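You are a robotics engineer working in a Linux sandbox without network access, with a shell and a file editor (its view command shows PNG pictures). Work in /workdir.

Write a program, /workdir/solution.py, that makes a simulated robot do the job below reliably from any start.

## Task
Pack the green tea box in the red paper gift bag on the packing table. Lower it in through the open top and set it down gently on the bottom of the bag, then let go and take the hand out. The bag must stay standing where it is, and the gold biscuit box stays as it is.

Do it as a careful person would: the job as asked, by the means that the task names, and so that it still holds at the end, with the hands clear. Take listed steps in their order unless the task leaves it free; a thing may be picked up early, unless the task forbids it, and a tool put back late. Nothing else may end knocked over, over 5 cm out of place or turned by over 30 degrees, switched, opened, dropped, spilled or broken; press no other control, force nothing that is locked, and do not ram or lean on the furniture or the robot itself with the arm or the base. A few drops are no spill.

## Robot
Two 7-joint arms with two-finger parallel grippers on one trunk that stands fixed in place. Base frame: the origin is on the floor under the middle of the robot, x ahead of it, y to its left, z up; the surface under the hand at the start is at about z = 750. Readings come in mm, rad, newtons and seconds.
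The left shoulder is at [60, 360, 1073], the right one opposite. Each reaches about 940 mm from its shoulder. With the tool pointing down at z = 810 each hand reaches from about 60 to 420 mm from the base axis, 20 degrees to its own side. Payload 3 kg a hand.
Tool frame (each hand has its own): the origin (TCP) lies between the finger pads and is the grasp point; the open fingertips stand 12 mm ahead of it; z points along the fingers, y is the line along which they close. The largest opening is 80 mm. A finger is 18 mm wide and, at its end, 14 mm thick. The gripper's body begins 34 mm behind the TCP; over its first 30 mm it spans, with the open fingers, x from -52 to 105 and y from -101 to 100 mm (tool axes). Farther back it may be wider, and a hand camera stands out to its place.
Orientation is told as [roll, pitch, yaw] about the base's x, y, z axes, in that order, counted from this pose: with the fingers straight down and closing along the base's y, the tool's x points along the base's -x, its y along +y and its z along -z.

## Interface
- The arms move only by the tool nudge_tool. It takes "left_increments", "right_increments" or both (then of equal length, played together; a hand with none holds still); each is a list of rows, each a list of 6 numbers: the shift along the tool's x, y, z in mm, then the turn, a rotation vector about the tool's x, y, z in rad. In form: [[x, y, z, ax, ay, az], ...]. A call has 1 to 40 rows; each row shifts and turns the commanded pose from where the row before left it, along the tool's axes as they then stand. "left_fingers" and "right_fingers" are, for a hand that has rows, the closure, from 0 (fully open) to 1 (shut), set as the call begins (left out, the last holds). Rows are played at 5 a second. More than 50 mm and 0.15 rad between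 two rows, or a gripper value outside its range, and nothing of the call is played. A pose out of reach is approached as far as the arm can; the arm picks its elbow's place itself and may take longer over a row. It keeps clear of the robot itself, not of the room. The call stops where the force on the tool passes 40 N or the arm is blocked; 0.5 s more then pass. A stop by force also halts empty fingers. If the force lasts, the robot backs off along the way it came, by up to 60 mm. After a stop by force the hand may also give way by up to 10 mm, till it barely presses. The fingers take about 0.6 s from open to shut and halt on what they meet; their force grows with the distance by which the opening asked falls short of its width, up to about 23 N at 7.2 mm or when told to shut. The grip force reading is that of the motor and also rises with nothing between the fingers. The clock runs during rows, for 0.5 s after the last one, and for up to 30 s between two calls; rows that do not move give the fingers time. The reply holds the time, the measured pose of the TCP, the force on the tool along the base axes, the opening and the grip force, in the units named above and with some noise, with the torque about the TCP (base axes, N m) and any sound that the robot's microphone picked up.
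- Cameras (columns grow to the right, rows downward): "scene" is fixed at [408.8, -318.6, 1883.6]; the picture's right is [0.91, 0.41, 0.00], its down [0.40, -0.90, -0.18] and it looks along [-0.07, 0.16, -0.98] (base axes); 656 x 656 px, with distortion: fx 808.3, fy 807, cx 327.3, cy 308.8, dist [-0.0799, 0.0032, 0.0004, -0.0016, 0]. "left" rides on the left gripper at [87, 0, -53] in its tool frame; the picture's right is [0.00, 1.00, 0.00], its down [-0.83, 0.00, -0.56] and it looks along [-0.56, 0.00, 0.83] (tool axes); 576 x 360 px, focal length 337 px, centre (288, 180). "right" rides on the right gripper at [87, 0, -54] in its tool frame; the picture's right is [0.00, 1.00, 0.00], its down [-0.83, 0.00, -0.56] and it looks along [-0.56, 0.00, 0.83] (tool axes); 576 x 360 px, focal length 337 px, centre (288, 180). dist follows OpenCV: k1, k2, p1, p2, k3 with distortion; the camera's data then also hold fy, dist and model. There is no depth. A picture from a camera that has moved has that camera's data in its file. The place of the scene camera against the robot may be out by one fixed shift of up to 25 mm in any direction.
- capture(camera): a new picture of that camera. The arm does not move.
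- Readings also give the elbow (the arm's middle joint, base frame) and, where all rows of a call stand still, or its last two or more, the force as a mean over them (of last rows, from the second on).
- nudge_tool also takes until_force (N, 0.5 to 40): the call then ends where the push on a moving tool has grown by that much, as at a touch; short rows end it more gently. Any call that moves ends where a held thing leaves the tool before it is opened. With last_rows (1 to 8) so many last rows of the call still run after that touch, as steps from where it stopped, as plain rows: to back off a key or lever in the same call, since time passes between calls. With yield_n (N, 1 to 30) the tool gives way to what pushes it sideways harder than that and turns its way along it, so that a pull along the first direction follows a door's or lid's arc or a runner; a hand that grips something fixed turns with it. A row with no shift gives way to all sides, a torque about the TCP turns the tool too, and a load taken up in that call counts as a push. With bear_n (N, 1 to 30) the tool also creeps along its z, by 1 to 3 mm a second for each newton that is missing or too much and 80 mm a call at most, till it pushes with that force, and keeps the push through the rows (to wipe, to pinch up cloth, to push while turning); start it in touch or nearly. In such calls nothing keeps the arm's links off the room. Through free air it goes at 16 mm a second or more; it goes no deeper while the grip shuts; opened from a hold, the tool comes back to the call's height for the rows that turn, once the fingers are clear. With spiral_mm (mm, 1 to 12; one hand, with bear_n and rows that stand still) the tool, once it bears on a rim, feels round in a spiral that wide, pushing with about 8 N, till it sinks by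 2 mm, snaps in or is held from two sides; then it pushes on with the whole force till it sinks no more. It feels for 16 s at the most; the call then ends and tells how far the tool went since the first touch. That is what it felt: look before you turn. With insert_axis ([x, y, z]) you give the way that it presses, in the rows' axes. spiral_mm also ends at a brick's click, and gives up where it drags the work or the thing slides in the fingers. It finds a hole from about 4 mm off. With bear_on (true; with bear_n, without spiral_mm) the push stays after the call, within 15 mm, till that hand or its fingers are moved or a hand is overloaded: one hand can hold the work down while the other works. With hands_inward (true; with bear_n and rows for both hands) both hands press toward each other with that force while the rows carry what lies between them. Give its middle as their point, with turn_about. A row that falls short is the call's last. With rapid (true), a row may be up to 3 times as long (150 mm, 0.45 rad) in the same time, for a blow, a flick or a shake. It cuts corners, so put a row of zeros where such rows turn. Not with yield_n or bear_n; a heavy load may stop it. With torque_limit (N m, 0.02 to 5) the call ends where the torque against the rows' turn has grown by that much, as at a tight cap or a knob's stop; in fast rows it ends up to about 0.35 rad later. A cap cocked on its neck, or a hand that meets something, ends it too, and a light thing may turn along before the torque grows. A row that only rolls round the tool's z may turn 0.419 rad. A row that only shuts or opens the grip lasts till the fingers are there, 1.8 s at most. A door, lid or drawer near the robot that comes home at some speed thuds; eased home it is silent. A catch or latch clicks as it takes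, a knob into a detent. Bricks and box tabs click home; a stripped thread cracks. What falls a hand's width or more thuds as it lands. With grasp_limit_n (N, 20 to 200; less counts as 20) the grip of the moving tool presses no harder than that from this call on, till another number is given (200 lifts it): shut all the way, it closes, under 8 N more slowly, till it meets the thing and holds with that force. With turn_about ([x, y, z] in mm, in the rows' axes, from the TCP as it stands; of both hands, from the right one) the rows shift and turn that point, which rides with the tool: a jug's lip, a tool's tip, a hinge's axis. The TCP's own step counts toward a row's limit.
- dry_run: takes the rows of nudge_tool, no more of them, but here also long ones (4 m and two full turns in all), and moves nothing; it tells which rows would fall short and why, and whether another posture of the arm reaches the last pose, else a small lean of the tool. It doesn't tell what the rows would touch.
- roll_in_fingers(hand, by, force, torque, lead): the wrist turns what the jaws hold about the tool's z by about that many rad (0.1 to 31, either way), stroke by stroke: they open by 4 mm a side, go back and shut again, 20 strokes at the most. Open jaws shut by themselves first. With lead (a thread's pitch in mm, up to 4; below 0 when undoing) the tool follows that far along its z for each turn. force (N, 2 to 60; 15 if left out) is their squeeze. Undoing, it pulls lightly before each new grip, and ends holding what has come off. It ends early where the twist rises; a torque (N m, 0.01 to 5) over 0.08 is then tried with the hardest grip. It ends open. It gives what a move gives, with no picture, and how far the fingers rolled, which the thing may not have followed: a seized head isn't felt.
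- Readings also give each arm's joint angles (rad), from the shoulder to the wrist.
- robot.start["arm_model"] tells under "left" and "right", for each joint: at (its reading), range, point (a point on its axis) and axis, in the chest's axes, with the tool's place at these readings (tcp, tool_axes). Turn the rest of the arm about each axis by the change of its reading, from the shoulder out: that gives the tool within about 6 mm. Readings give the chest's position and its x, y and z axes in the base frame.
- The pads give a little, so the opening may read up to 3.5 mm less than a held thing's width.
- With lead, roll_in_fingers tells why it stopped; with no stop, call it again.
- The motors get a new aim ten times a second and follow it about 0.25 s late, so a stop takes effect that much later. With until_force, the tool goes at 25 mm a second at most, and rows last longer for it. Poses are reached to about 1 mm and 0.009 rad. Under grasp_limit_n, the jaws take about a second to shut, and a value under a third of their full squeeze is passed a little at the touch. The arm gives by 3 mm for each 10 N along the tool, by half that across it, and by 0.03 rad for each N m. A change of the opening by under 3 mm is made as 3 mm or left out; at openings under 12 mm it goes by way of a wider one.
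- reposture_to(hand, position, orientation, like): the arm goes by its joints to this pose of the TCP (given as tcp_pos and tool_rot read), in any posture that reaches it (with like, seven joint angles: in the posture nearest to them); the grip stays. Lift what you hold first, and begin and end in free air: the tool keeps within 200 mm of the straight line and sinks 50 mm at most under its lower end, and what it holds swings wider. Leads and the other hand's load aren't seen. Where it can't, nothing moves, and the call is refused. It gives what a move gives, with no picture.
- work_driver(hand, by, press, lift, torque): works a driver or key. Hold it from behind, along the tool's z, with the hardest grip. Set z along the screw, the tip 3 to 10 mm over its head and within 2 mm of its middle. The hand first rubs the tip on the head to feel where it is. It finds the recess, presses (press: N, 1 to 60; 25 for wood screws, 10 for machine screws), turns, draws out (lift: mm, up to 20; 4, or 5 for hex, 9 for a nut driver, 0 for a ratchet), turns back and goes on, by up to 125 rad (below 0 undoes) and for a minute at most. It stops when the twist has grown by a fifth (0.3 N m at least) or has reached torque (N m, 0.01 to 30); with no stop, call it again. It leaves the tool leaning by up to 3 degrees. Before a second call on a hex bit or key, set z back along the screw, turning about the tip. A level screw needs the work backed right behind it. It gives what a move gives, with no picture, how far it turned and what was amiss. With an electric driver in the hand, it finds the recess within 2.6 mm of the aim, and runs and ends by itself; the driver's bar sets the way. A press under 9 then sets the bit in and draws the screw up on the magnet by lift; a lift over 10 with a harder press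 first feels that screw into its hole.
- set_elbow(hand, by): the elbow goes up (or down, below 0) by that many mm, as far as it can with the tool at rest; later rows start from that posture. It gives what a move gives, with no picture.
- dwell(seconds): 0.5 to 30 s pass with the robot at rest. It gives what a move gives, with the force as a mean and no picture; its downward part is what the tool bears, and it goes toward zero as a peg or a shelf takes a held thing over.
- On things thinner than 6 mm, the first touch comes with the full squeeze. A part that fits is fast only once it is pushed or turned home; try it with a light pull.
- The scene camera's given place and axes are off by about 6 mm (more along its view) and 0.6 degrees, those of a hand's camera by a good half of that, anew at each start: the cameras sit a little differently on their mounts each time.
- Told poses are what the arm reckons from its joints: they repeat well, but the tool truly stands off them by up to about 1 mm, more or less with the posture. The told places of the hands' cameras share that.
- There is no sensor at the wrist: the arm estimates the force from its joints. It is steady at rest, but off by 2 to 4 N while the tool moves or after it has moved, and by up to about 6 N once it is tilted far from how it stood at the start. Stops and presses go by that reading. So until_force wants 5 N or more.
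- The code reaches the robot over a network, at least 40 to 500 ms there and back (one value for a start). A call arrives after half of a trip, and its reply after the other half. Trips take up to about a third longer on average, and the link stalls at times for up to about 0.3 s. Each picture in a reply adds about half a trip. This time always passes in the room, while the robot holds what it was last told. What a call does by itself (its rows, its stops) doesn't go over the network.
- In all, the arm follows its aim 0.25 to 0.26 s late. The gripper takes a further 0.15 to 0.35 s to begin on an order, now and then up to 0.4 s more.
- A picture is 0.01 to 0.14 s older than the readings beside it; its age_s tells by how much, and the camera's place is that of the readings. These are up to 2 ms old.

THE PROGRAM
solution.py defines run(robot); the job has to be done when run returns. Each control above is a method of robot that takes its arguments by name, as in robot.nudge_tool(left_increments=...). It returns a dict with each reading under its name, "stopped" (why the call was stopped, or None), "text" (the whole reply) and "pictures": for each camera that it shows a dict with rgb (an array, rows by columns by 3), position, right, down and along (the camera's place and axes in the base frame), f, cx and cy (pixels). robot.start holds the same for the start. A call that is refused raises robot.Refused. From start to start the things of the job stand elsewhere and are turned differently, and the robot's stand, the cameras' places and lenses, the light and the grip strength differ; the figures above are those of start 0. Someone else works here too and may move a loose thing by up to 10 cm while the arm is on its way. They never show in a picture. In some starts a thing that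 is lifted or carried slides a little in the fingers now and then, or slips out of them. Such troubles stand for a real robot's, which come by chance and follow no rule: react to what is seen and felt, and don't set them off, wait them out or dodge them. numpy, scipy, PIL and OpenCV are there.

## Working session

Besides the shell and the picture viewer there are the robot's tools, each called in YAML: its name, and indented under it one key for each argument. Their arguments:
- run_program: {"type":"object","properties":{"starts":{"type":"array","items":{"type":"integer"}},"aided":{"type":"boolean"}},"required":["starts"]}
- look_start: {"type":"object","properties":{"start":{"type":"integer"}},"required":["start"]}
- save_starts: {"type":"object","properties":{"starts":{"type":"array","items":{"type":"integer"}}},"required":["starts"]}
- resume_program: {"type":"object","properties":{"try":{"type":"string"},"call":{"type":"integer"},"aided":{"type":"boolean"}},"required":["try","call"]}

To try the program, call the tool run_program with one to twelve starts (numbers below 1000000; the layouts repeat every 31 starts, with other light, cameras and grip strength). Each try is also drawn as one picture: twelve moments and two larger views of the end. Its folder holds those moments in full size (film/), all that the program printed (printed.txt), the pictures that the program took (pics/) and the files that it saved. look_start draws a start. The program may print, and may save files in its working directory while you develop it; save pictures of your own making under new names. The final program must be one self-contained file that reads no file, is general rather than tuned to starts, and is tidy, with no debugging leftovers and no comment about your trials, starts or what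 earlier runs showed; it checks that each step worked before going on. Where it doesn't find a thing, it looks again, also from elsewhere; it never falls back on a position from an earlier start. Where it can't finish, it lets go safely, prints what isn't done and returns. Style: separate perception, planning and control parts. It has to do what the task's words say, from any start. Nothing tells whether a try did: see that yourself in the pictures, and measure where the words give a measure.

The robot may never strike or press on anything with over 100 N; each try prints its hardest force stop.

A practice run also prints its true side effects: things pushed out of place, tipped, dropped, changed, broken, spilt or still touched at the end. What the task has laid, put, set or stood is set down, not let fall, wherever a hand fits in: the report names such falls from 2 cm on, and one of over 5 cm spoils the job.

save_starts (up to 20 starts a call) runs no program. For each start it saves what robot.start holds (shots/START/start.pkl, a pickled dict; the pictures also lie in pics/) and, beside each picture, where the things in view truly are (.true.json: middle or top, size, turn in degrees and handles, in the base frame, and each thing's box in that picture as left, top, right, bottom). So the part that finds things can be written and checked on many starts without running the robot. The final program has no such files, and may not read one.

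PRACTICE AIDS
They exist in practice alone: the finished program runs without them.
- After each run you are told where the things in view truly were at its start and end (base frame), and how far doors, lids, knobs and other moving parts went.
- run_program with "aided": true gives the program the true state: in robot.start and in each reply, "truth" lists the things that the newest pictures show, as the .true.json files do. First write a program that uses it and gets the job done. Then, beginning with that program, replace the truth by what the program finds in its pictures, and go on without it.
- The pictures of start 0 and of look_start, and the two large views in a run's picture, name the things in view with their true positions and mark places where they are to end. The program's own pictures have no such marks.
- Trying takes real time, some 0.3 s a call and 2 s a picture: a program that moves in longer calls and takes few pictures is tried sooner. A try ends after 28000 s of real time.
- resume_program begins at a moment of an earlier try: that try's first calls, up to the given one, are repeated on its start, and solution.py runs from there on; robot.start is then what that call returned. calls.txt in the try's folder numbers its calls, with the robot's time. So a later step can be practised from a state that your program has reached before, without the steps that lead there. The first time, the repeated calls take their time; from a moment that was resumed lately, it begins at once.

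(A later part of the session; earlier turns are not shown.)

View /workdir/dev/m.png

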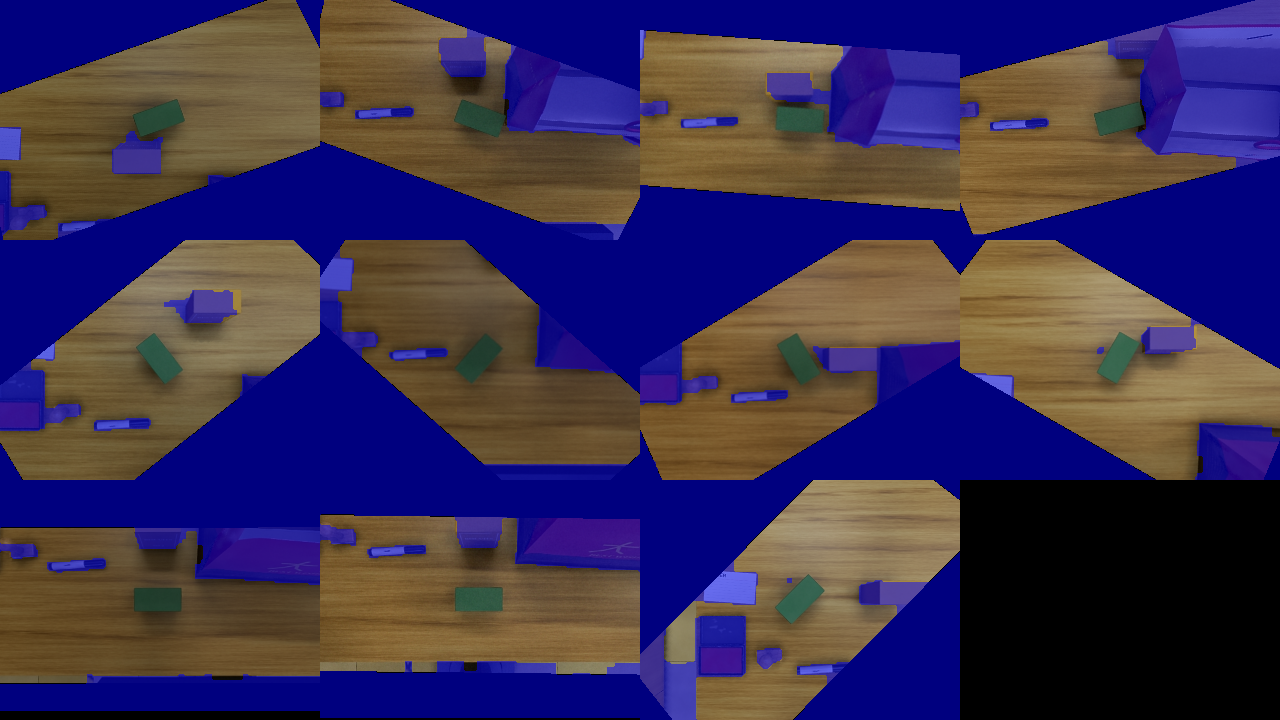

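```bash
cd /workdir && cat src/0_head.py && cat src/1_perception.py
```

```text
"""Pack the green tea box in the red paper gift bag.

The hand with its camera is as wide as the bag's mouth, and the bag is deeper than the hand is long.
So the box is gripped near one upper corner with the hand leaning towards its camera: the lean keeps
the forearm above the rim and lets the hand enter one side after the other. It goes in beside the
cord handle, which hangs into the middle of the bag.

Lengths are in mm, angles in rad, places in the base frame. The parts: shapes, perception, planning,
control, and the job itself.
"""
from copy import copy
from dataclasses import dataclass, replace
from itertools import islice, product

import cv2
import numpy as np
from scipy.ndimage import map_coordinates
from scipy.optimize import least_squares
from scipy.spatial.distance import cdist
from scipy.spatial.transform import Rotation

# ======================================================================================================
# Shapes
# ======================================================================================================

HANDS = ("left", "right")
UP = np.array([0.0, 0.0, 1.0])
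TABLE_Z = 750.0
RIM_Z = TABLE_Z + 296.0     # where the pale lining meets the red edge
BAG_SIZE = (368.0, 166.0, 305.0)

# Length, width and height of a box as it stands upright, lies on its narrow side or lies flat.
UPRIGHT, ON_SIDE, FLAT = (90.0, 45.0, 130.0), (130.0, 45.0, 90.0), (130.0, 90.0, 45.0)

# The rim from above, anticlockwise: x along the bag, y away from the robot. The ends are folded in.
HALF_RIM = np.array([[0, -73], [75, -70], [150, -68], [182, -69.5], [171.5, -35], [161, 0], [171.5, 35],
                     [182, 68.5], [150, 69.5], [75, 76], [0, 80.5]])
RIM_OUTLINE = np.vstack([HALF_RIM, HALF_RIM[-2:0:-1] * [-1, 1]])


def direction(angle):
    return np.array([np.cos(angle), np.sin(angle), 0.0])


def yaw_matrix(angle):
    return np.column_stack([direction(angle), direction(angle + np.pi / 2), UP])


def turn_matrix(vector):
    return cv2.Rodrigues(np.asarray(vector, float))[0]


def turn_vector(matrix):
    return Rotation.from_matrix(matrix).as_rotvec()


def azimuth(vector):
    return float(np.arctan2(vector[1], vector[0]))


def wrap(angle, period=2 * np.pi):
    return (angle + period / 2) % period - period / 2


def at_height(point, z):
    return np.array([point[0], point[1], z], float)


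def flat_distance(a, b):
    return float(np.hypot(a[0] - b[0], a[1] - b[1]))


@dataclass(frozen=True, eq=False)
class Frame:
    """A measured tool pose; the columns of axes are the tool's x, y and z."""
    point: np.ndarray
    axes: np.ndarray


@dataclass(frozen=True, eq=False)
class Pose:
    """A tool pose, told by how it differs from one with the fingers straight down.

    heading is the azimuth of the side that carries the camera; lean tilts the wrist to that side, and
    roll tilts it to the right of that.
    """
    point: np.ndarray
    heading: float
    lean: float
    roll: float = 0.0

    @property
    def axes(self):
        return yaw_matrix(self.heading) @ turn_matrix([0, self.lean, 0]) @ turn_matrix([np.pi + self.roll, 0, 0])

    @staticmethod
    def of(frame):
        heading, lean, roll = Rotation.from_matrix(frame.axes).as_euler("ZYX")
        return Pose(frame.point, heading, lean, wrap(roll - np.pi))

    def shifted(self, shift):
        return replace(self, point=self.point + shift)

    def raised_to(self, z):
        return replace(self, point=at_height(self.point, z))

    def backed(self, distance):
        return self.shifted(-distance * self.axes[:, 2])

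    def towards(self, goal, share, swing):
        """That share of the way to the goal, on which the heading turns by swing in all."""
        return Pose(self.point + share * (goal.point - self.point), self.heading + share * swing,
                    self.lean + share * (goal.lean - self.lean), self.roll + share * (goal.roll - self.roll))

    def steps_to(self, goal, shift, turn):
        """Even steps to the goal, none longer than shift and turn; the heading takes the short way."""
        swing = wrap(goal.heading - self.heading)
        angle = np.linalg.norm([swing, goal.lean - self.lean, goal.roll - self.roll])
        count = max(1, int(np.ceil(max(np.linalg.norm(goal.point - self.point) / shift, angle / turn))))
        return [self.towards(goal, share, swing) for share in np.arange(1, count + 1) / count]


@dataclass(frozen=True, eq=False)
class Block:
    """A cuboid; the columns of axes run along its length, width and height."""
    centre: np.ndarray
    axes: np.ndarray
    size: tuple

    SIGNS = np.array(list(product((-0.5, 0.5), repeat=3)))

    @staticmethod
    def resting(place, yaw, size):
        return Block(at_height(place, TABLE_Z + size[2] / 2), yaw_matrix(yaw), size)

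    @property
    def yaw(self):
        return azimuth(self.axes[:, 0])

    @property
    def corners(self):
        return self.centre + (self.SIGNS * self.size) @ self.axes.T

    def distance(self, points):
        """Signed distance of points from the surface."""
        beyond = np.abs((points - self.centre) @ self.axes) - np.array(self.size) / 2
        return np.linalg.norm(np.maximum(beyond, 0), axis=-1) + np.minimum(beyond.max(axis=-1), 0)

    def seen_from(self, tool):
        """The same cuboid in the frame of a tool."""
        return Block((self.centre - tool.point) @ tool.axes, tool.axes.T @ self.axes, self.size)

    def carried_by(self, tool):
        """The inverse of seen_from."""
        return Block(tool.point + tool.axes @ self.centre, tool.axes @ self.axes, self.size)


@dataclass(frozen=True, eq=False)
class Bag:
    """The standing bag: the middle of its rim and the direction of its length."""
    centre: np.ndarray
    yaw: float

    def point(self, along, across, height):
        return at_height(self.centre, TABLE_Z) + yaw_matrix(self.yaw) @ [along, across, height]

    @property
    def rim(self):
        return self.centre + RIM_OUTLINE @ yaw_matrix(self.yaw)[:, :2].T

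    @property
    def rim_points(self):
        return np.linspace(self.rim, np.roll(self.rim, -1, axis=0), 8, endpoint=False).reshape(-1, 3)

    @property
    def block(self):
        return Block.resting(self.centre, self.yaw, BAG_SIZE)


def displacement(thing, other, radius):
    """How far the ends of a box or bag of that half length lie from those of the other."""
    return flat_distance(thing.centre, other.centre) + radius * abs(wrap(thing.yaw - other.yaw, np.pi))


# ======================================================================================================
# Perception
# ======================================================================================================

MOUNT_SPREAD = np.array([2.0, 2.0, 4.0, 0.002, 0.002, 0.004])   # how far a camera may sit off its told place
FINGER_LINE = 0.22        # a hand camera sees its own fingers below this many focal lengths under the centre
GLOSS_SINE = 0.7          # a printed face shows the box's colour for sure only at a steeper angle than this
PAD_OUTLINE = np.array([[10, 0, 7.8], [10, 8.5, 7.8], [10, 8.5, -7], [10, 7.5, -7], [1, 7.5, -7]])
PAD_EDGES = ((0, 1), (1, 2), (3, 4))
WORKSPACE = ((100.0, 1200.0), (-1050.0, 1050.0))


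class View:
    """One picture with its camera, and maps of the colours that matter."""

    def __init__(self, picture, on_hand, mount):
        self.origin = np.array(picture["position"], float)
        self.axes = Rotation.from_matrix(np.column_stack([picture[k] for k in ("right", "down", "along")])).as_matrix()
        self.mount = mount
        self.lens = np.array([[picture["f"], 0, picture["cx"]],
                              [0, picture.get("fy", picture["f"]), picture["cy"]], [0, 0, 1]], float)
        self.distortion = np.array(picture.get("dist", np.zeros(5)), float)
        self.height, self.width = picture["rgb"].shape[:2]
        self.free_rows = min(self.height, int(picture["cy"] + FINGER_LINE * picture["f"])) if on_hand else self.height

        light = np.log(cv2.GaussianBlur(picture["rgb"].astype(np.float32), (0, 0), 0.7) + 4)
        self.brightness = light[..., 1]
        self.redness, self.blueness = light[..., 0] - light[..., 1], light[..., 2] - light[..., 1]
        wood = (np.abs(self.redness - 0.2) < 0.12) & (np.abs(self.blueness + 0.55) < 0.25)
        self.wood_blueness = float(np.median(self.blueness[wood])) if wood.sum() > 500 else -0.55
        self.magenta = self.redness + 0.5 * self.blueness
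        self.green = np.clip(np.minimum(-self.magenta - 0.2, -self.redness + 0.05) / 0.4, 0, 1)
        self.gold = (np.clip((self.wood_blueness - self.blueness - 0.12) / 0.36, 0, 1)
                     * np.clip((0.65 - self.redness) / 0.2, 0, 1) * np.clip((self.redness + 0.05) / 0.15, 0, 1))
        self.red = (self.redness > 0.5) & (self.magenta > 0.2)
        self.paper = (self.blueness > -0.42) & (np.abs(self.redness - 0.03) < 0.15)
        self.warmth = np.clip(self.redness - 0.3 * self.blueness, 0, 0.9)

    def mounted(self, mount):
        view = copy(self)
        view.mount = mount
        return view

    def frame(self, mount=None):
        """The camera's origin and axes, corrected for how it sits on its mount."""
        mount = self.mount if mount is None else mount
        return self.origin + self.axes @ mount[:3], self.axes @ turn_matrix(mount[3:])

    def project(self, points, mount=None):
        """Pixels of points; far outside the picture for what is behind or beside the camera."""
        origin, axes = self.frame(mount)
        local = (points - origin) @ axes
        x, y = np.clip(local[:, :2] / np.maximum(local[:, 2:], 1.0), -50, 50).T
        k1, k2, p1, p2, k3 = self.distortion
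        r = np.minimum(x * x + y * y, 1.0)
        scale = 1 + r * (k1 + r * (k2 + r * k3))
        near = r < 1.0
        u = x * scale + near * (2 * p1 * x * y + p2 * (r + 2 * x * x))
        v = y * scale + near * (2 * p2 * x * y + p1 * (r + 2 * y * y))
        return np.column_stack([u, v]) * np.diag(self.lens)[:2] + self.lens[:2, 2] - 0.5

    def on_level(self, pixels, z):
        """Where the rays of the pixels meet the level z."""
        origin, axes = self.frame()
        flat = cv2.undistortPoints(np.reshape(pixels, (-1, 1, 2)) + 0.5, self.lens, self.distortion)[:, 0]
        rays = np.column_stack([flat, np.ones(len(flat))]) @ axes.T
        return origin + rays * ((z - origin[2]) / np.minimum(rays[:, 2:], -1e-3))

    def shows(self, pixels, margin=0.0, rows=None):
        limit = np.array([self.width, rows or self.free_rows]) - 1 - margin
        return np.all((pixels >= margin) & (pixels <= limit), axis=-1)

    @staticmethod
    def sample(image, pixels):
        return map_coordinates(np.asarray(image, np.float32), [pixels[..., 1], pixels[..., 0]], order=1, mode="nearest")


def in_workspace(point):
    return all(low < value < high for value, (low, high) in zip(point, WORKSPACE))


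def level_grid(cell, z, border=0.0):
    """Points all over the workspace at that height, by x and y."""
    xs, ys = (np.arange(low - border, high + border, cell) for low, high in WORKSPACE)
    return np.stack(np.meshgrid(xs, ys, [z], indexing="ij"), axis=-1)[:, :, 0]


# ---- Fitting outlines to edges -----------------------------------------------------------------------

@dataclass
class Outline:
    """Samples on the edges of a model, each a weighted mean of the model's vertices."""
    weights: np.ndarray
    pixels: np.ndarray
    normals: np.ndarray

    @staticmethod
    def of(view, vertices, edges, count):
        """Sample each edge (from, to, a point on its inner side) count(from, to) times; the normals point outward."""
        weights, tangents, insides = [np.zeros((0, len(vertices)))], [np.zeros((0, 3))], [np.zeros((0, 3))]
        for a, b, inside in edges:
            share = np.linspace(0, 1, 2 * count(a, b) + 1)[1::2]
            rows = np.zeros((len(share), len(vertices)))
            rows[:, a], rows[:, b] = 1 - share, share
            weights.append(rows)
            tangents.append(np.tile(vertices[b] - vertices[a], (len(share), 1)))
            insides.append(np.tile(inside, (len(share), 1)))
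        weights, tangents, insides = np.vstack(weights), np.vstack(tangents), np.vstack(insides)
        points = weights @ vertices
        pixels = view.project(points)
        normals = (view.project(points + 0.01 * tangents) - pixels)[:, ::-1] * [1, -1]
        normals /= np.linalg.norm(normals, axis=1, keepdims=True) + 1e-9
        inward = view.project(points + 0.01 * (insides - points)) - pixels
        normals *= -np.sign(np.sum(normals * inward, axis=1, keepdims=True))
        return Outline(weights, pixels, normals)

    def select(self, keep):
        return Outline(self.weights[keep], self.pixels[keep], self.normals[keep])

    def snapped(self, image, reach, least_step):
        """The samples moved along their normals to where the image rises most; those without an edge go."""
        offsets = np.arange(-reach - 2, reach + 2.1, 0.5)
        line = self.pixels[:, None] + offsets[:, None] * self.normals[:, None]
        beside = self.normals[:, None, ::-1] * [1, -1]
        profile = sum(View.sample(image, line + k * beside) for k in (-1, 0, 1)) / 3
        step, offsets = profile[:, 6:] - profile[:, :-6], offsets[3:-3]
        best = np.argmax((step * (1 - 0.3 * np.abs(offsets) / reach))[:, 1:-1], axis=1) + 1
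        before, peak, after = (step[np.arange(len(best)), best + k] for k in (-1, 0, 1))
        refined = offsets[best] + np.clip(0.25 * (after - before) / np.maximum(2 * peak - before - after, 1e-6), -0.5, 0.5)
        return Outline(self.weights, self.pixels + refined[:, None] * self.normals, self.normals).select(peak > least_step)

    def misfit(self, view, vertices, mount=None):
        return np.sum((view.project(self.weights @ vertices, mount) - self.pixels) * self.normals, axis=1)


def robust(misfit, scale):
    """Residuals whose squares grow only slowly beyond scale."""
    return np.sign(misfit) * scale * np.sqrt(np.log1p((misfit / scale) ** 2))


def solve(residuals, start, spread):
    """Least squares for a correction that is expected to stay within spread of zero."""
    scaled = least_squares(lambda x: np.concatenate([residuals(x * spread), x]), start / spread, method="lm", max_nfev=400)
    return scaled.x * spread


# ---- The hand camera's place on its mount ------------------------------------------------------------

def fit_mount(view, tool, opening):
    """The correction to a hand camera's told place that puts the black finger pads where it sees them, or None."""
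    pad = PAD_OUTLINE + [0, opening / 2, 0]
    pads = [tool.point + (pad * [1, side, 1]) @ tool.axes.T for side in (1, -1)]
    vertices = np.vstack(pads)
    edges = [(len(pad) * k + a, len(pad) * k + b, pads[k].mean(axis=0)) for k in (0, 1) for a, b in PAD_EDGES]
    outline = Outline.of(view, vertices, edges, lambda a, b: 12)

    def contrast(mount):
        pixels = view.project(outline.weights @ vertices, mount)
        outside, inside = (view.sample(view.brightness, pixels + k * outline.normals) for k in (4, -4))
        return np.clip(outside - inside, -0.7, 0.7).sum()

    across, along = np.arange(-7.5, 8, 1.5), np.arange(-12, 13, 3)
    mount = max((np.array([*shift, 0, 0, 0]) for shift in product(across, across, along)), key=contrast)
    for reach in (6, 4, 3):
        outline = Outline.of(view.mounted(mount), vertices, edges, lambda a, b: 12)
        found = outline.select(view.shows(outline.pixels, 3, view.height)).snapped(view.brightness, reach, 0.2)
        mount = solve(lambda x: robust(found.misfit(view, vertices, x), reach / 4), mount, MOUNT_SPREAD)
    return mount if np.sum(np.abs(found.misfit(view, vertices, mount)) < 1.0) > 36 else None


# ---- Boxes -------------------------------------------------------------------------------------------

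def faces_shown(view, block):
    """By corner and axis, whether that face is in sight, and whether it shows the box's colour for sure."""
    eye, size = (view.frame()[0] - block.centre) @ block.axes, np.array(block.size)
    ahead = 2 * Block.SIGNS * eye - size / 2
    return ahead > 0, ahead > (size == size.min()) * GLOSS_SINE * np.linalg.norm(eye)


def silhouette(view, block):
    """The edges of a box that bound its colour in the picture."""
    (in_sight, coloured), corners, edges = faces_shown(view, block), block.corners, []
    for a, (axis, step) in product(range(8), enumerate((4, 2, 1))):
        faces = [other for other in range(3) if other != axis and in_sight[a, other]]
        if not a & step and len(faces) == 1 and coloured[a, faces[0]]:
            edges.append((a, a + step, corners[coloured[:, faces[0]]].mean(axis=0)))
    pixels = view.project(corners)
    return Outline.of(view, corners, edges, lambda a, b: int(np.clip(np.linalg.norm(pixels[a] - pixels[b]) / 3, 1, 120)))


def fit_block(view, colour, make_block, spread, reaches, rows=None):
    """Fit make_block(x) to the border of a colour; gives the block and how many samples were (matched, in view)."""
    x = np.zeros(len(spread))
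    for reach in reaches:
        outline = silhouette(view, make_block(x))
        outline = outline.select(view.shows(outline.pixels, 3, rows))
        edges = outline.snapped(-colour, reach, 0.25)
        if len(edges.pixels) < 10:
            return make_block(x), 0, len(outline.pixels)
        x = solve(lambda y: robust(edges.misfit(view, make_block(y).corners), reach / 3), x, np.array(spread))
    block = make_block(x)
    return block, int(np.sum(np.abs(edges.misfit(view, block.corners)) < reaches[-1] / 2)), len(outline.pixels)


def drawn(view, block, faces):
    """The mask of where the picture would show those faces, each given as a choice of corners."""
    mask = np.zeros((view.height, view.width), np.uint8)
    corners = np.round(view.project(block.corners) * 8).astype(np.int32)
    for face in faces:
        if face.any():
            cv2.fillConvexPoly(mask, cv2.convexHull(corners[face]), 1, shift=3)
    return mask[:view.free_rows] > 0


def overlap(view, block, blob):
    """How well a box and a patch of its colour cover each other, from 0 to 1."""
    coloured, whole = drawn(view, block, faces_shown(view, block)[1].T), drawn(view, block, [np.ones(8, bool)])
    blob = blob[:view.free_rows]
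    return np.sum(whole & blob) / max(np.sum(coloured | blob), 1)


def colour_blobs(view, colour):
    """The patches of a colour that could be a box within reach, as (mask, middle pixel), the largest first."""
    mask = cv2.morphologyEx((colour > 0.5).astype(np.uint8), cv2.MORPH_OPEN, np.ones((3, 3)))
    mask = cv2.morphologyEx(mask, cv2.MORPH_CLOSE, np.ones((5, 5)))
    mask[view.free_rows:] = 0
    count, labels, stats, middles = cv2.connectedComponentsWithStats(mask)
    blobs = []
    for i in sorted(range(1, count), key=lambda i: -stats[i, cv2.CC_STAT_AREA]):
        place = view.on_level(middles[i], TABLE_Z + 70)[0]
        area = stats[i, cv2.CC_STAT_AREA] * (np.linalg.norm(place - view.origin) / view.lens[0, 0]) ** 2
        if in_workspace(place) and 1200 < area < 60000:
            blobs.append((labels == i, middles[i]))
    return blobs[:4]


@dataclass
class Sighting:
    block: Block
    match: float      # 0 to 1: how well the cuboid explains the picture
    whole: bool       # all of it lies in the picture


def sight_box(view, colour, sizes):
    """The best explanation of a colour in the picture by a box resting on the table, or None."""
    sightings = []
    for (blob, middle), size in product(colour_blobs(view, colour), sizes):
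        places = view.on_level(np.array([middle, middle]), TABLE_Z + size[2] * np.array([[0.6], [0.9]]))
        guesses = [Block.resting(place, yaw, size) for place in places for yaw in np.arange(0, np.pi, np.pi / 18)]
        for guess in sorted(guesses, key=lambda block: -overlap(view, block, blob))[:2]:
            sighting = refit_box(view, colour, guess)
            sighting.match = (sighting.match + overlap(view, sighting.block, blob)) / 2
            sightings.append(sighting)
    return max(sightings, key=lambda s: s.match, default=None)


def best_box(sightings, least_match):
    """The box of the best sighting that is good enough, or None; one that is cut off counts for less."""
    good = [sighting for sighting in sightings if sighting and sighting.match > least_match]
    return max(good, key=lambda sighting: sighting.match + 0.3 * sighting.whole).block if good else None


def refit_box(view, colour, guess, reaches=(10, 6, 3)):
    """Fit the place and turn of a resting box, starting from a guess."""
    def moved(x):
        return Block.resting(guess.centre[:2] + x[:2], guess.yaw + x[2], guess.size)

    block, matched, in_view = fit_block(view, colour, moved, (20.0, 20.0, 0.3), reaches)
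    return Sighting(block, matched / max(in_view, 30), bool(view.shows(view.project(block.corners), 2).all()))


def sight_held_box(view, tool, expected):
    """The box between the fingers, in the tool's frame, or None; it can only slide and swing in their plane."""
    def moved(x):
        swing = turn_matrix([0, x[3], 0])
        return Block(swing @ expected.centre + x[:3], swing @ expected.axes, expected.size).carried_by(tool)

    block, matched, in_view = fit_block(view, view.green, moved, (10.0, 3.0, 10.0, 0.2), (90, 60, 40, 20, 10, 6), view.height)
    return block.seen_from(tool) if matched > max(0.5 * in_view, 30) else None


# ---- The bag -----------------------------------------------------------------------------------------

def guess_bag(view):
    """Search the level of the rim for a red line round a pale inside; gives (score, bag)."""
    cell, half = 6.0, 36
    grid = level_grid(cell, RIM_Z, 200.0)
    pixels = view.project(grid.reshape(-1, 3))
    seen = view.shows(pixels)

    ridge = cv2.morphologyEx(view.redness, cv2.MORPH_TOPHAT, np.ones((7, 7))) > 0.15
    red = (view.red | (ridge & (view.redness > 0.28))).astype(np.uint8)
    border = cv2.dilate(red, np.ones((7, 7))) & cv2.dilate(view.paper.astype(np.uint8), np.ones((9, 9)))
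    line, inside = ((view.sample(image, pixels) * seen).reshape(grid.shape[:2]).astype(np.float32)
                    for image in (border, view.paper - 0.7 - view.red))
    line = cv2.GaussianBlur(cv2.dilate(line, np.ones((2, 2)), anchor=(0, 0)), (0, 0), 0.8)

    best = (-np.inf, None)
    for yaw in np.arange(0, np.pi, np.pi / 45):
        corners = np.round((RIM_OUTLINE @ yaw_matrix(yaw)[:2, :2].T / cell + half)[:, ::-1]).astype(np.int32)
        ring, area = np.zeros((2, 2 * half + 1, 2 * half + 1), np.float32)
        cv2.polylines(ring, [corners], True, 1)
        cv2.fillPoly(area, [corners], 1)
        score = cv2.filter2D(line, -1, ring / ring.sum()) + 0.6 * cv2.filter2D(inside, -1, area / area.sum())
        if score.max() > best[0]:
            centre = grid[np.unravel_index(np.argmax(score), score.shape)]
            best = (float(score.max()), Bag(centre, yaw if direction(yaw + np.pi / 2) @ centre > 0 else yaw - np.pi))
    return best


@dataclass
class RimFit:
    bag: Bag
    match: float      # the share of the rim in view that was found where the fit has it
    length: float     # how much of the rim was found there
    ends: float       # how much of that lies on the folded ends, which fix the place along the bag


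def fit_rim(view, guess, reaches=(14, 9, 5, 3), spacing=5.0):
    """Fit the bag's place to the line where its lining ends, starting from a guess."""
    def moved(x):
        return Bag(guess.centre + [x[0], x[1], 0], guess.yaw + x[2])

    hidden = cv2.dilate((view.green > 0.5).astype(np.uint8), np.ones((9, 9)))
    x = np.zeros(3)
    for reach in reaches:
        rim = moved(x).rim
        edges = [(i, (i + 1) % len(rim), rim.mean(axis=0)) for i in range(len(rim))]
        outline = Outline.of(view, rim, edges, lambda a, b: round(np.linalg.norm(rim[a] - rim[b]) / spacing))
        outline = outline.select(view.shows(outline.pixels, 4) & (view.sample(hidden, outline.pixels) < 0.5))
        found = outline.snapped(view.warmth, reach, 0.1)
        if len(found.pixels) < 10:
            return RimFit(guess, 0.0, 0.0, 0.0)
        x = solve(lambda y: robust(found.misfit(view, moved(y).rim), reach / 3), x, np.array([30.0, 30.0, 0.2]))
    good = np.abs(found.misfit(view, moved(x).rim)) < 2.5
    on_ends = found.weights @ (np.abs(RIM_OUTLINE[:, 1]) < 60) > 0
    return RimFit(moved(x), good.sum() / len(outline.pixels), spacing * good.sum(), spacing * np.sum(good & on_ends))


# ---- The table ---------------------------------------------------------------------------------------

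def plain_wood(view):
    """The mask of where a picture shows the table's wood, smooth and of the same hue as round about."""
    wood = (view.redness > 0.05) & (view.redness < 0.45) & (np.abs(view.blueness - view.wood_blueness) < 0.3)
    smooth = cv2.morphologyEx(view.brightness, cv2.MORPH_GRADIENT, np.ones((3, 3))) < 0.3
    hue = np.clip(128 + 400 * cv2.GaussianBlur(view.magenta, (0, 0), 2), 0, 255).astype(np.uint8)
    other_wood = cv2.morphologyEx(cv2.subtract(hue, cv2.medianBlur(hue, 71)), cv2.MORPH_OPEN, np.ones((9, 9))) > 18
    return cv2.erode((wood & smooth & ~other_wood).astype(np.uint8), np.ones((3, 3)))


class Clutter:
    """Whatever may lie round the tea box where no picture shows plain wood, taken to be as tall as small things get."""
    CELL, TOP = 5.0, TABLE_Z + 85.0

    def __init__(self, views, tea):
        grid = level_grid(self.CELL, TABLE_Z)
        points = grid.reshape(-1, 3)
        bare = tea.distance(points) < 20.0
        for view in views:
            pixels = view.project(points)
            bare |= view.shows(pixels) & (view.sample(plain_wood(view), pixels) > 0.5)
        bare = cv2.morphologyEx(bare.reshape(grid.shape[:2]).astype(np.uint8), cv2.MORPH_CLOSE, np.ones((3, 3)))
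        patches = cv2.connectedComponents(cv2.morphologyEx(bare, cv2.MORPH_OPEN, np.ones((5, 5))), connectivity=4)[1]
        table = patches == patches.flat[np.argmin(tea.distance(points + UP))]
        self.corner, self.room = grid[0, 0, :2], self.CELL * cv2.distanceTransform(table.astype(np.uint8), cv2.DIST_L2, 5)

    def distance(self, points):
        room = map_coordinates(self.room, (points[:, :2] - self.corner).T / self.CELL, order=1)
        return np.hypot(room, np.maximum(points[:, 2] - self.TOP, 0))
```

```bash
cd /workdir && cat src/2_planning.py
```

```text
# ======================================================================================================
# Planning
# ======================================================================================================

FULL_OPENING = 80.0
CAMERA_IN_TOOL = np.array([87.0, 0.0, -54.0])
CAMERA_SLANT = np.radians(34.2)     # between the hand camera's view and the fingers
LOOK_AHEAD = np.radians(8.5)        # the middle of the picture's free part lies this far above its centre
TRAVEL_Z = RIM_Z + 45.0             # the lowest point of hand and load stays above this on the way
STAND_OFF = 85.0                    # from where a grasp is checked, along the fingers

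PACKING_LEAN = np.radians(22.0)
PACKING_OFFSET, PACKING_DEPTH = 28.0, 9.0     # the grip's place: behind the box's middle, below its top
ENTRY_ALONG = 56.0                            # the hand passes between the cord handle and the bag's end

# The way in: the TCP's place across the bag, its height, and how much of an eased lean may still be left.
# The box enters in the middle, the hand steps back to let the camera in, then forward for its rear housing.
ENTRY = ((-28, 460, 1.0), (-28, 310, 0.2), (-51, 292, 0), (-51, 268, 0), (-39, 248, 0), (-39, 225, 0), (-43, 180, 0))

# Spheres (x, y, z, radius) in the tool's frame: palm, rear housing, camera and flange; one finger; the wrist.
HAND_SPHERES = np.array([*([0, y, z, 26] for y in (-76, -38, 0, 38, 76) for z in (-61, -88)),
                         [-40, 0, -65, 23], [92.5, 0, -68, 18.5], [55, 0, -85, 12], [0, 70, -133, 27], [0, -70, -133, 27],
                         [0, 0, -140, 46], [0, 0, -190, 50], [0, 0, -240, 50]], float)
FINGER_SPHERES = np.array([*([x, 7, z, 7] for x in (-3, 3) for z in (4, -7)), [0, 11, -19, 10], [0, 15, -31, 11]], float)
BOX_EDGES = np.array([p for p in product(np.linspace(-0.5, 0.5, 5), repeat=3) if np.sum(np.abs(p) == 0.5) > 1])


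@dataclass
class Scene:
    bag: Bag = None
    tea: Block = None
    gold: Block = None

    @property
    def bystanders(self):
        """What no part of the robot may touch while it handles the tea box."""
        return [block for block in (self.bag and self.bag.block, self.gold) if block]

    @property
    def everything(self):
        return self.bystanders + [self.tea] * bool(self.tea)


# ---- One arm -----------------------------------------------------------------------------------------

class Chain:
    """The kinematics of one arm."""

    def __init__(self, hand, model, chest, joints, tool):
        self.hand, self.tool = hand, Frame(np.zeros(3), np.eye(3))
        self.outward = 1.0 if hand == "left" else -1.0
        self.rest = np.array(model["at"], float)
        self.points = chest.point + np.array(model["point"]) @ chest.axes.T
        self.axes = np.array(model["axis"]) @ chest.axes.T
        self.axes /= np.linalg.norm(self.axes, axis=1, keepdims=True)
        self.low, self.high = (np.array(model["range"]) + [0.15, -0.15]).T
        self.low[[3, 5]] = 0.62, 0.2        # a straight elbow or wrist can't follow a line
        moved = self.forward(joints)[2]
        self.tool = Frame((tool.point - moved.point) @ moved.axes, moved.axes.T @ tool.axes)

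    @property
    def shoulder(self):
        return self.points[0]

    def forward(self, joints):
        """The points and axes of the joints, and the tool's frame."""
        turned, shift, points, axes = np.eye(3), np.zeros(3), [], []
        for point, axis, angle in zip(self.points, self.axes, joints - self.rest):
            points.append(turned @ point + shift)
            axes.append(turned @ axis)
            turn = turn_matrix(axes[-1] * angle)
            turned, shift = turn @ turned, turn @ (shift - points[-1]) + points[-1]
        return np.array(points), np.array(axes), Frame(turned @ self.tool.point + shift, turned @ self.tool.axes)

    def track(self, joints, pose, length=500.0):
        """The nearest joints that give the pose, or None if they lie out of range."""
        for _ in range(10):
            points, axes, tool = self.forward(joints)
            error = np.concatenate([(pose.point - tool.point) / length, cv2.Rodrigues(pose.axes @ tool.axes.T)[0][:, 0]])
            if np.linalg.norm(error) < 2e-3:
                return joints if np.all((joints > self.low) & (joints < self.high)) else None
            jacobian = np.hstack([np.cross(axes, tool.point - points) / length, axes]).T
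            joints = joints + jacobian.T @ np.linalg.solve(jacobian @ jacobian.T + 1e-4 * np.eye(6), error)
        return None

    def link_spheres(self, joints):
        points, axes, _ = self.forward(joints)
        wrist, bulge = points[5], -78 * self.outward * axes[5]
        along_forearm = np.linspace(points[3], wrist, 5)[:-1] + np.outer([0, 0.2, 0.6, 0.9], bulge)
        centres = np.vstack([np.linspace(points[0], points[2], 4), along_forearm, wrist, wrist + bulge / 2, wrist + bulge])
        return np.column_stack([centres, [70] * 4 + [70, 60, 45, 42] + [52] * 3])


@dataclass(frozen=True, eq=False)
class Stance:
    """An arm's state: where it is, how far its fingers are open and what they hold, in the tool's frame."""
    chain: Chain
    pose: Pose
    joints: np.ndarray
    opening: float = FULL_OPENING
    load: Block = None

    @property
    def hand_spheres(self):
        finger = FINGER_SPHERES + [0, self.opening / 2, 0, 0]
        spheres = np.vstack([HAND_SPHERES, finger, finger * [1, -1, 1, 1]])
        return np.column_stack([self.pose.point + spheres[:, :3] @ self.pose.axes.T, spheres[:, 3]])

    @property
    def load_spheres(self):
        if not self.load:
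            return np.zeros((0, 4))
        box = self.load.carried_by(self.pose)
        return np.column_stack([box.centre + (BOX_EDGES * box.size) @ box.axes.T, np.zeros(len(BOX_EDGES))])

    @property
    def body_spheres(self):
        return np.vstack([self.hand_spheres, self.chain.link_spheres(self.joints)])

    @property
    def spheres(self):
        return np.vstack([self.body_spheres, self.load_spheres])

    def travel_height(self, pose):
        """The TCP's height at which hand and load, turned as in that pose, pass over the bag."""
        there = replace(self, pose=pose)
        spheres = np.vstack([there.hand_spheres, there.load_spheres])
        return TRAVEL_Z + pose.point[2] - np.min(spheres[:, 2] - spheres[:, 3])


@dataclass
class Motion:
    waypoints: list
    stances: list     # close together along the way

    @property
    def end(self):
        return self.stances[-1]

    @property
    def spheres(self):
        return np.vstack([stance.spheres for stance in self.stances])


def gap_to_blocks(spheres, blocks):
    return min((np.min(block.distance(spheres[:, :3]) - spheres[:, 3], initial=np.inf) for block in blocks), default=np.inf)


def gap_between(spheres, others):
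    return np.min(cdist(spheres[:, :3], others[:, :3]) - spheres[:, 3:] - others[:, 3])


def body_gap(stances, blocks):
    """The least distance of arm and hand from the blocks and the table."""
    spheres = np.vstack([stance.body_spheres for stance in stances])
    return min(gap_to_blocks(spheres, blocks), np.min(spheres[:, 2] - spheres[:, 3]) - TABLE_Z)


def follow(stance, waypoints):
    """The motion along the waypoints, or None if the arm can't make it."""
    stances = [stance]
    for waypoint in waypoints:
        for pose in stances[-1].pose.steps_to(waypoint, 50.0, 0.25):
            joints = stance.chain.track(stances[-1].joints, pose)
            if joints is None:
                return None
            stances.append(replace(stance, pose=pose, joints=joints))
    return Motion(list(waypoints), stances[1:])


# ---- Free motions ------------------------------------------------------------------------------------

def plan_travel(stance, goal, obstacles, margin=10.0):
    """Up, over the bag's height and down to the goal, turning whichever way round the wrist allows."""
    start, end = (pose.raised_to(max(pose.point[2], stance.travel_height(pose))) for pose in (stance.pose, goal))
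    short = wrap(end.heading - start.heading)
    inward = stance.chain.shoulder - (start.point + end.point) / 2
    for detour, swing in product((0.0, 0.2, -0.3), (short, short - np.copysign(2 * np.pi, short))):
        waypoints = [start]
        for share in np.linspace(0, 1, 7)[1:]:
            pose = start.towards(end, share, swing).shifted(np.sin(np.pi * share) * detour * at_height(inward, 0))
            waypoints.append(pose.raised_to(max(pose.point[2], stance.travel_height(pose))))
        motion = follow(stance, waypoints + [goal])
        if motion and body_gap(motion.stances, obstacles) > min(margin, body_gap([stance], obstacles) - 1):
            return motion
    return None


def look_pose(target, heading, distance, slant):
    """The pose whose camera sees the target from that distance, and that far from straight above on its own side."""
    pose = Pose(target + distance * (np.cos(slant) * UP + np.sin(slant) * direction(heading)),
                heading, slant - CAMERA_SLANT + LOOK_AHEAD)
    return pose.shifted(-pose.axes @ CAMERA_IN_TOOL)


def plan_look(stance, target, headings, distance, obstacles):
    """A motion to see the target, from as nearly above as the arm can."""
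    for slant, heading in product(np.radians([0, -12, 12, -24]), headings):
        pose = look_pose(target, heading, distance, slant)
        motion = plan_travel(stance, pose.raised_to(max(pose.point[2], stance.travel_height(pose) + 30)), obstacles)
        if motion:
            return motion
    return None


def plan_giving_way(idle, busy, swept, obstacles, margin=50.0):
    """The shortest motion that takes the idle arm out of the space that the busy one is going to sweep."""
    shoulder = idle.chain.shoulder
    bearing = azimuth(idle.pose.point - shoulder)
    swings = idle.chain.outward * np.radians(np.arange(0, 130, 10))
    poses = [Pose(at_height(shoulder, RIM_Z + 280) + radius * direction(bearing + swing), idle.pose.heading + swing, 0.0)
             for swing, radius in product(swings, (330.0, 400.0, 470.0))]
    for pose in sorted(poses, key=lambda pose: np.linalg.norm(pose.point - idle.pose.point)):
        if gap_between(replace(idle, pose=pose).hand_spheres, swept) < margin + 30:
            continue
        motion = plan_travel(idle, pose, obstacles)
        if (motion and gap_between(motion.end.spheres, swept) > margin
                and gap_between(motion.spheres, busy.spheres) > min(margin, gap_between(idle.spheres, busy.spheres)) - 10):
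            return motion
    return None


# ---- Picking up and putting down ---------------------------------------------------------------------

@dataclass(frozen=True, eq=False)
class Grip:
    """How the fingers take a resting box across its width."""
    heading: float      # about the box's length, one way or the other
    lean: float
    offset: float       # of the TCP from the box's middle, away from the camera
    depth: float        # of the TCP below the box's top
    opening: float

    def on(self, box):
        heading = self.heading + wrap(box.yaw - self.heading, np.pi)
        top = box.centre + box.size[2] / 2 * UP
        return Pose(top - self.offset * direction(heading) - self.depth * UP, heading, self.lean)


@dataclass
class Pick:
    grip: Grip
    approach: Motion
    descent: Motion
    lift: Motion


def plan_lift(stance, obstacles):
    """Lift the load off the table and over the bag's height, drifting away from whatever stands close."""
    def drifting(drift):
        clear = stance.pose.shifted(drift + 60 * UP)
        return [clear, clear.raised_to(stance.travel_height(clear))]

    def crowding(drift):
        poses = [pose for a, b in zip([stance.pose] + drifting(drift), drifting(drift)) for pose in a.steps_to(b, 25.0, 1.0)]
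        there = [replace(stance, pose=pose) for pose in poses]
        gaps = [gap_to_blocks(np.vstack([s.hand_spheres, s.load_spheres]), obstacles) for s in there]
        return np.sum(np.maximum(25.0 - np.array(gaps), 0) ** 2) + np.linalg.norm(drift)

    drifts = [np.zeros(3)] + [25.0 * direction(stance.pose.heading + k * np.pi / 4) for k in range(8)]
    motions = (follow(stance, drifting(drift)) for drift in sorted(drifts, key=crowding)[:3])
    return next(filter(None, motions), None)


def hand_fits(stance, grip, scene, margin):
    """Whether the hand alone has room for that grip."""
    pose = grip.on(scene.tea)
    spheres = np.vstack([replace(stance, pose=p, opening=grip.opening).hand_spheres
                         for p in pose.steps_to(pose.backed(STAND_OFF), 15.0, 1.0) + [pose]])
    return gap_to_blocks(spheres, scene.bystanders) > margin and gap_to_blocks(spheres, [scene.tea]) > 2.0


def plan_pick(stance, grip, scene, margin):
    if not hand_fits(stance, grip, scene, margin):
        return None
    pose = grip.on(scene.tea)
    approach = plan_travel(replace(stance, opening=grip.opening), pose.backed(STAND_OFF), scene.everything, margin)
    descent = approach and follow(approach.end, [pose])
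    if not descent or body_gap(descent.stances, scene.bystanders) < margin:
        return None
    lift = plan_lift(replace(descent.end, opening=scene.tea.size[1], load=scene.tea.seen_from(pose)), scene.bystanders)
    return lift and Pick(grip, approach, descent, lift)


def resting_height(pose, load):
    """The TCP's height at which the load, turned as in that pose, touches the table."""
    return pose.point[2] + TABLE_Z - load.carried_by(pose).corners[:, 2].min()


def level_lean(pose, load):
    """The lean nearest to the pose's at which the load stands level."""
    height_axis = load.carried_by(pose).axes[:, 2]
    return pose.lean - wrap(np.arctan2(height_axis @ direction(pose.heading), height_axis[2]), np.pi / 2)


def as_resting(box):
    """A level box with its sides named as it rests."""
    upward = int(np.argmax(np.abs(box.axes[2])))
    length, width = sorted(set(range(3)) - {upward}, key=lambda axis: -box.size[axis])
    return Block.resting(box.centre, azimuth(box.axes[:, length]), tuple(box.size[axis] for axis in (length, width, upward)))


def plan_put(stance, pose, obstacles, margin=15.0):
    """Carry the load to just above where it rests with the hand in that pose."""
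    motion = plan_travel(stance, pose.raised_to(resting_height(pose, stance.load) + 15), obstacles, margin)
    lowest = motion and follow(motion.end, [motion.end.pose.shifted(-20 * UP)])
    return motion if lowest and gap_to_blocks(lowest.end.spheres, obstacles) > margin else None


# ---- Into the bag ------------------------------------------------------------------------------------

@dataclass(frozen=True, eq=False)
class Entry:
    """One of the ways into the bag."""
    side: int           # towards which end
    twist: float        # turns the camera towards the bag's middle
    ease: float         # less lean above the bag, where the arm reaches less far

    def waypoints(self, bag, lean=PACKING_LEAN):
        heading = bag.yaw + np.pi / 2 + self.side * self.twist
        return [Pose(bag.point(self.side * ENTRY_ALONG, across - 60 * np.sin(self.ease * share), height),
                     heading, lean - self.ease * share) for across, height, share in ENTRY]


@dataclass
class Packing:
    entry: Entry
    carry: Motion
    descent: Motion
    rim_gap: float      # between wrist and rim when the box stands on the bottom


def plan_packing(stance, scene):
    """Carry the held box over the bag and lower it to the bottom, by the way that leaves the wrist most room."""
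    rim = np.column_stack([scene.bag.rim_points + 4 * UP, np.zeros(len(scene.bag.rim_points))])
    for ease, twist in product(np.radians([0, 10, 20]), np.radians([5, 13])):
        packings = []
        for entry in (Entry(side, twist, ease) for side in (1, -1)):
            waypoints = entry.waypoints(scene.bag)
            waypoints.append(waypoints[-1].raised_to(resting_height(waypoints[-1], stance.load)))
            carry = plan_travel(stance, waypoints[0], scene.bystanders)
            descent = carry and follow(carry.end, waypoints[1:])
            if descent:
                packings.append(Packing(entry, carry, descent, gap_between(descent.end.chain.link_spheres(descent.end.joints), rim)))
        best = max(packings, key=lambda packing: packing.rim_gap, default=None)
        if best and best.rim_gap > -4.0:
            return best
    return None


def packing_grips(box):
    return [Grip(box.yaw + flip, PACKING_LEAN, PACKING_OFFSET, PACKING_DEPTH, opening)
            for opening, flip in product((70.0, 54.0), (0.0, np.pi))]


def packers(stances, scene):
    """The arms that could lower the box into the bag."""
    box = Block.resting(np.zeros(2), 0.0, UPRIGHT)
    load = box.seen_from(packing_grips(box)[0].on(box))
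    return [stance for stance in stances if plan_packing(replace(stance, opening=UPRIGHT[1], load=load), scene)]


def plan_packing_pick(stances, scene, margins=(12.0, 2.0)):
    """A pick after which the same hand can pack the box, or None."""
    if scene.tea.size != UPRIGHT:
        return None
    for margin, stance in product(margins, stances):
        grips = sorted(packing_grips(scene.tea), key=lambda grip: (-grip.opening, abs(wrap(grip.heading - stance.pose.heading))))
        for grip in grips:
            pick = plan_pick(stance, grip, scene, margin)
            if pick and plan_packing(pick.lift.end, scene):
                return pick
    return None


# ---- Moving the box to where it can be taken for packing ---------------------------------------------

def moving_grips(box):
    """Grips for standing the box up elsewhere, each with the lean at which it is let go."""
    flips, openings = (0.0, np.pi), (70.0, 56.0)
    if box.size == UPRIGHT:
        holds = sorted(product((0, 20, -20, 35, -35, 50, -50), (0, 15, -15, 30, -30)), key=lambda h: abs(h[0]) + abs(h[1]))
        return [(Grip(box.yaw + flip, np.radians(lean), offset, depth, opening), np.radians(lean))
                for (lean, offset), (opening, depth), flip in product(holds, ((70.0, 14.0), (54.0, 9.0)), flips)]
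    if box.size == ON_SIDE:
        return [(Grip(box.yaw + flip, np.radians(lean), -np.sign(lean) * 47.0, 18.0, opening), np.radians(lean - np.sign(lean) * 90))
                for lean, opening, flip in product((-45, 45, -35, 35, -55, 55), openings, flips)]
    return []


def free_places(scene, is_bare, shoulders):
    """Places on bare table with room round them and within easy reach of a packing arm, the nearest first."""
    places = np.array([(x, y, TABLE_Z) for x, y in product(*(np.arange(low, high, 25.0) for low, high in WORKSPACE))])
    reach = cdist(places[:, :2], np.array(shoulders)[:, :2])
    room = np.min([block.distance(places + UP) for block in scene.bystanders], axis=0)
    places = places[np.any((reach > 330) & (reach < 690), axis=1) & (room > 95)]
    disc = np.array([(x, y, 0) for x, y in product(np.arange(-60, 61, 6.0), repeat=2) if np.hypot(x, y) < 62])
    points = (places[:, None] + disc).reshape(-1, 3)
    bare = is_bare(points) | (scene.tea.distance(points + UP) < 10)
    places = places[bare.reshape(len(places), -1).mean(axis=1) > 0.99]
    return sorted(places, key=lambda place: flat_distance(place, scene.tea.centre))


def plan_move(stances, packing_stances, scene, is_bare):
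    """A pick and the pose to let go at, such that the box then stands ready for packing; or None."""
    places = free_places(scene, is_bare, [stance.chain.shoulder for stance in packing_stances])[:40]
    for margin, stance in product((12.0, 2.0), stances):
        picks = ((plan_pick(stance, grip, scene, margin), lean) for grip, lean in moving_grips(scene.tea))
        for pick, lean in islice(filter(lambda pair: pair[0], picks), 3):
            loaded = pick.lift.end
            for place, swing in product(places, np.radians([0, 45, -45, 90])):
                pose = Pose(np.zeros(3), loaded.pose.heading + swing, lean)
                pose = pose.shifted(place - at_height(loaded.load.carried_by(pose).centre, 0))
                after = replace(scene, tea=Block.resting(place, pose.heading, UPRIGHT))
                if (any(hand_fits(stance, grip, after, 20.0) for grip in packing_grips(after.tea))
                        and plan_put(loaded, pose, scene.bystanders) and plan_packing_pick(packing_stances, after, (20.0,))):
                    return pick, pose
    return None
```

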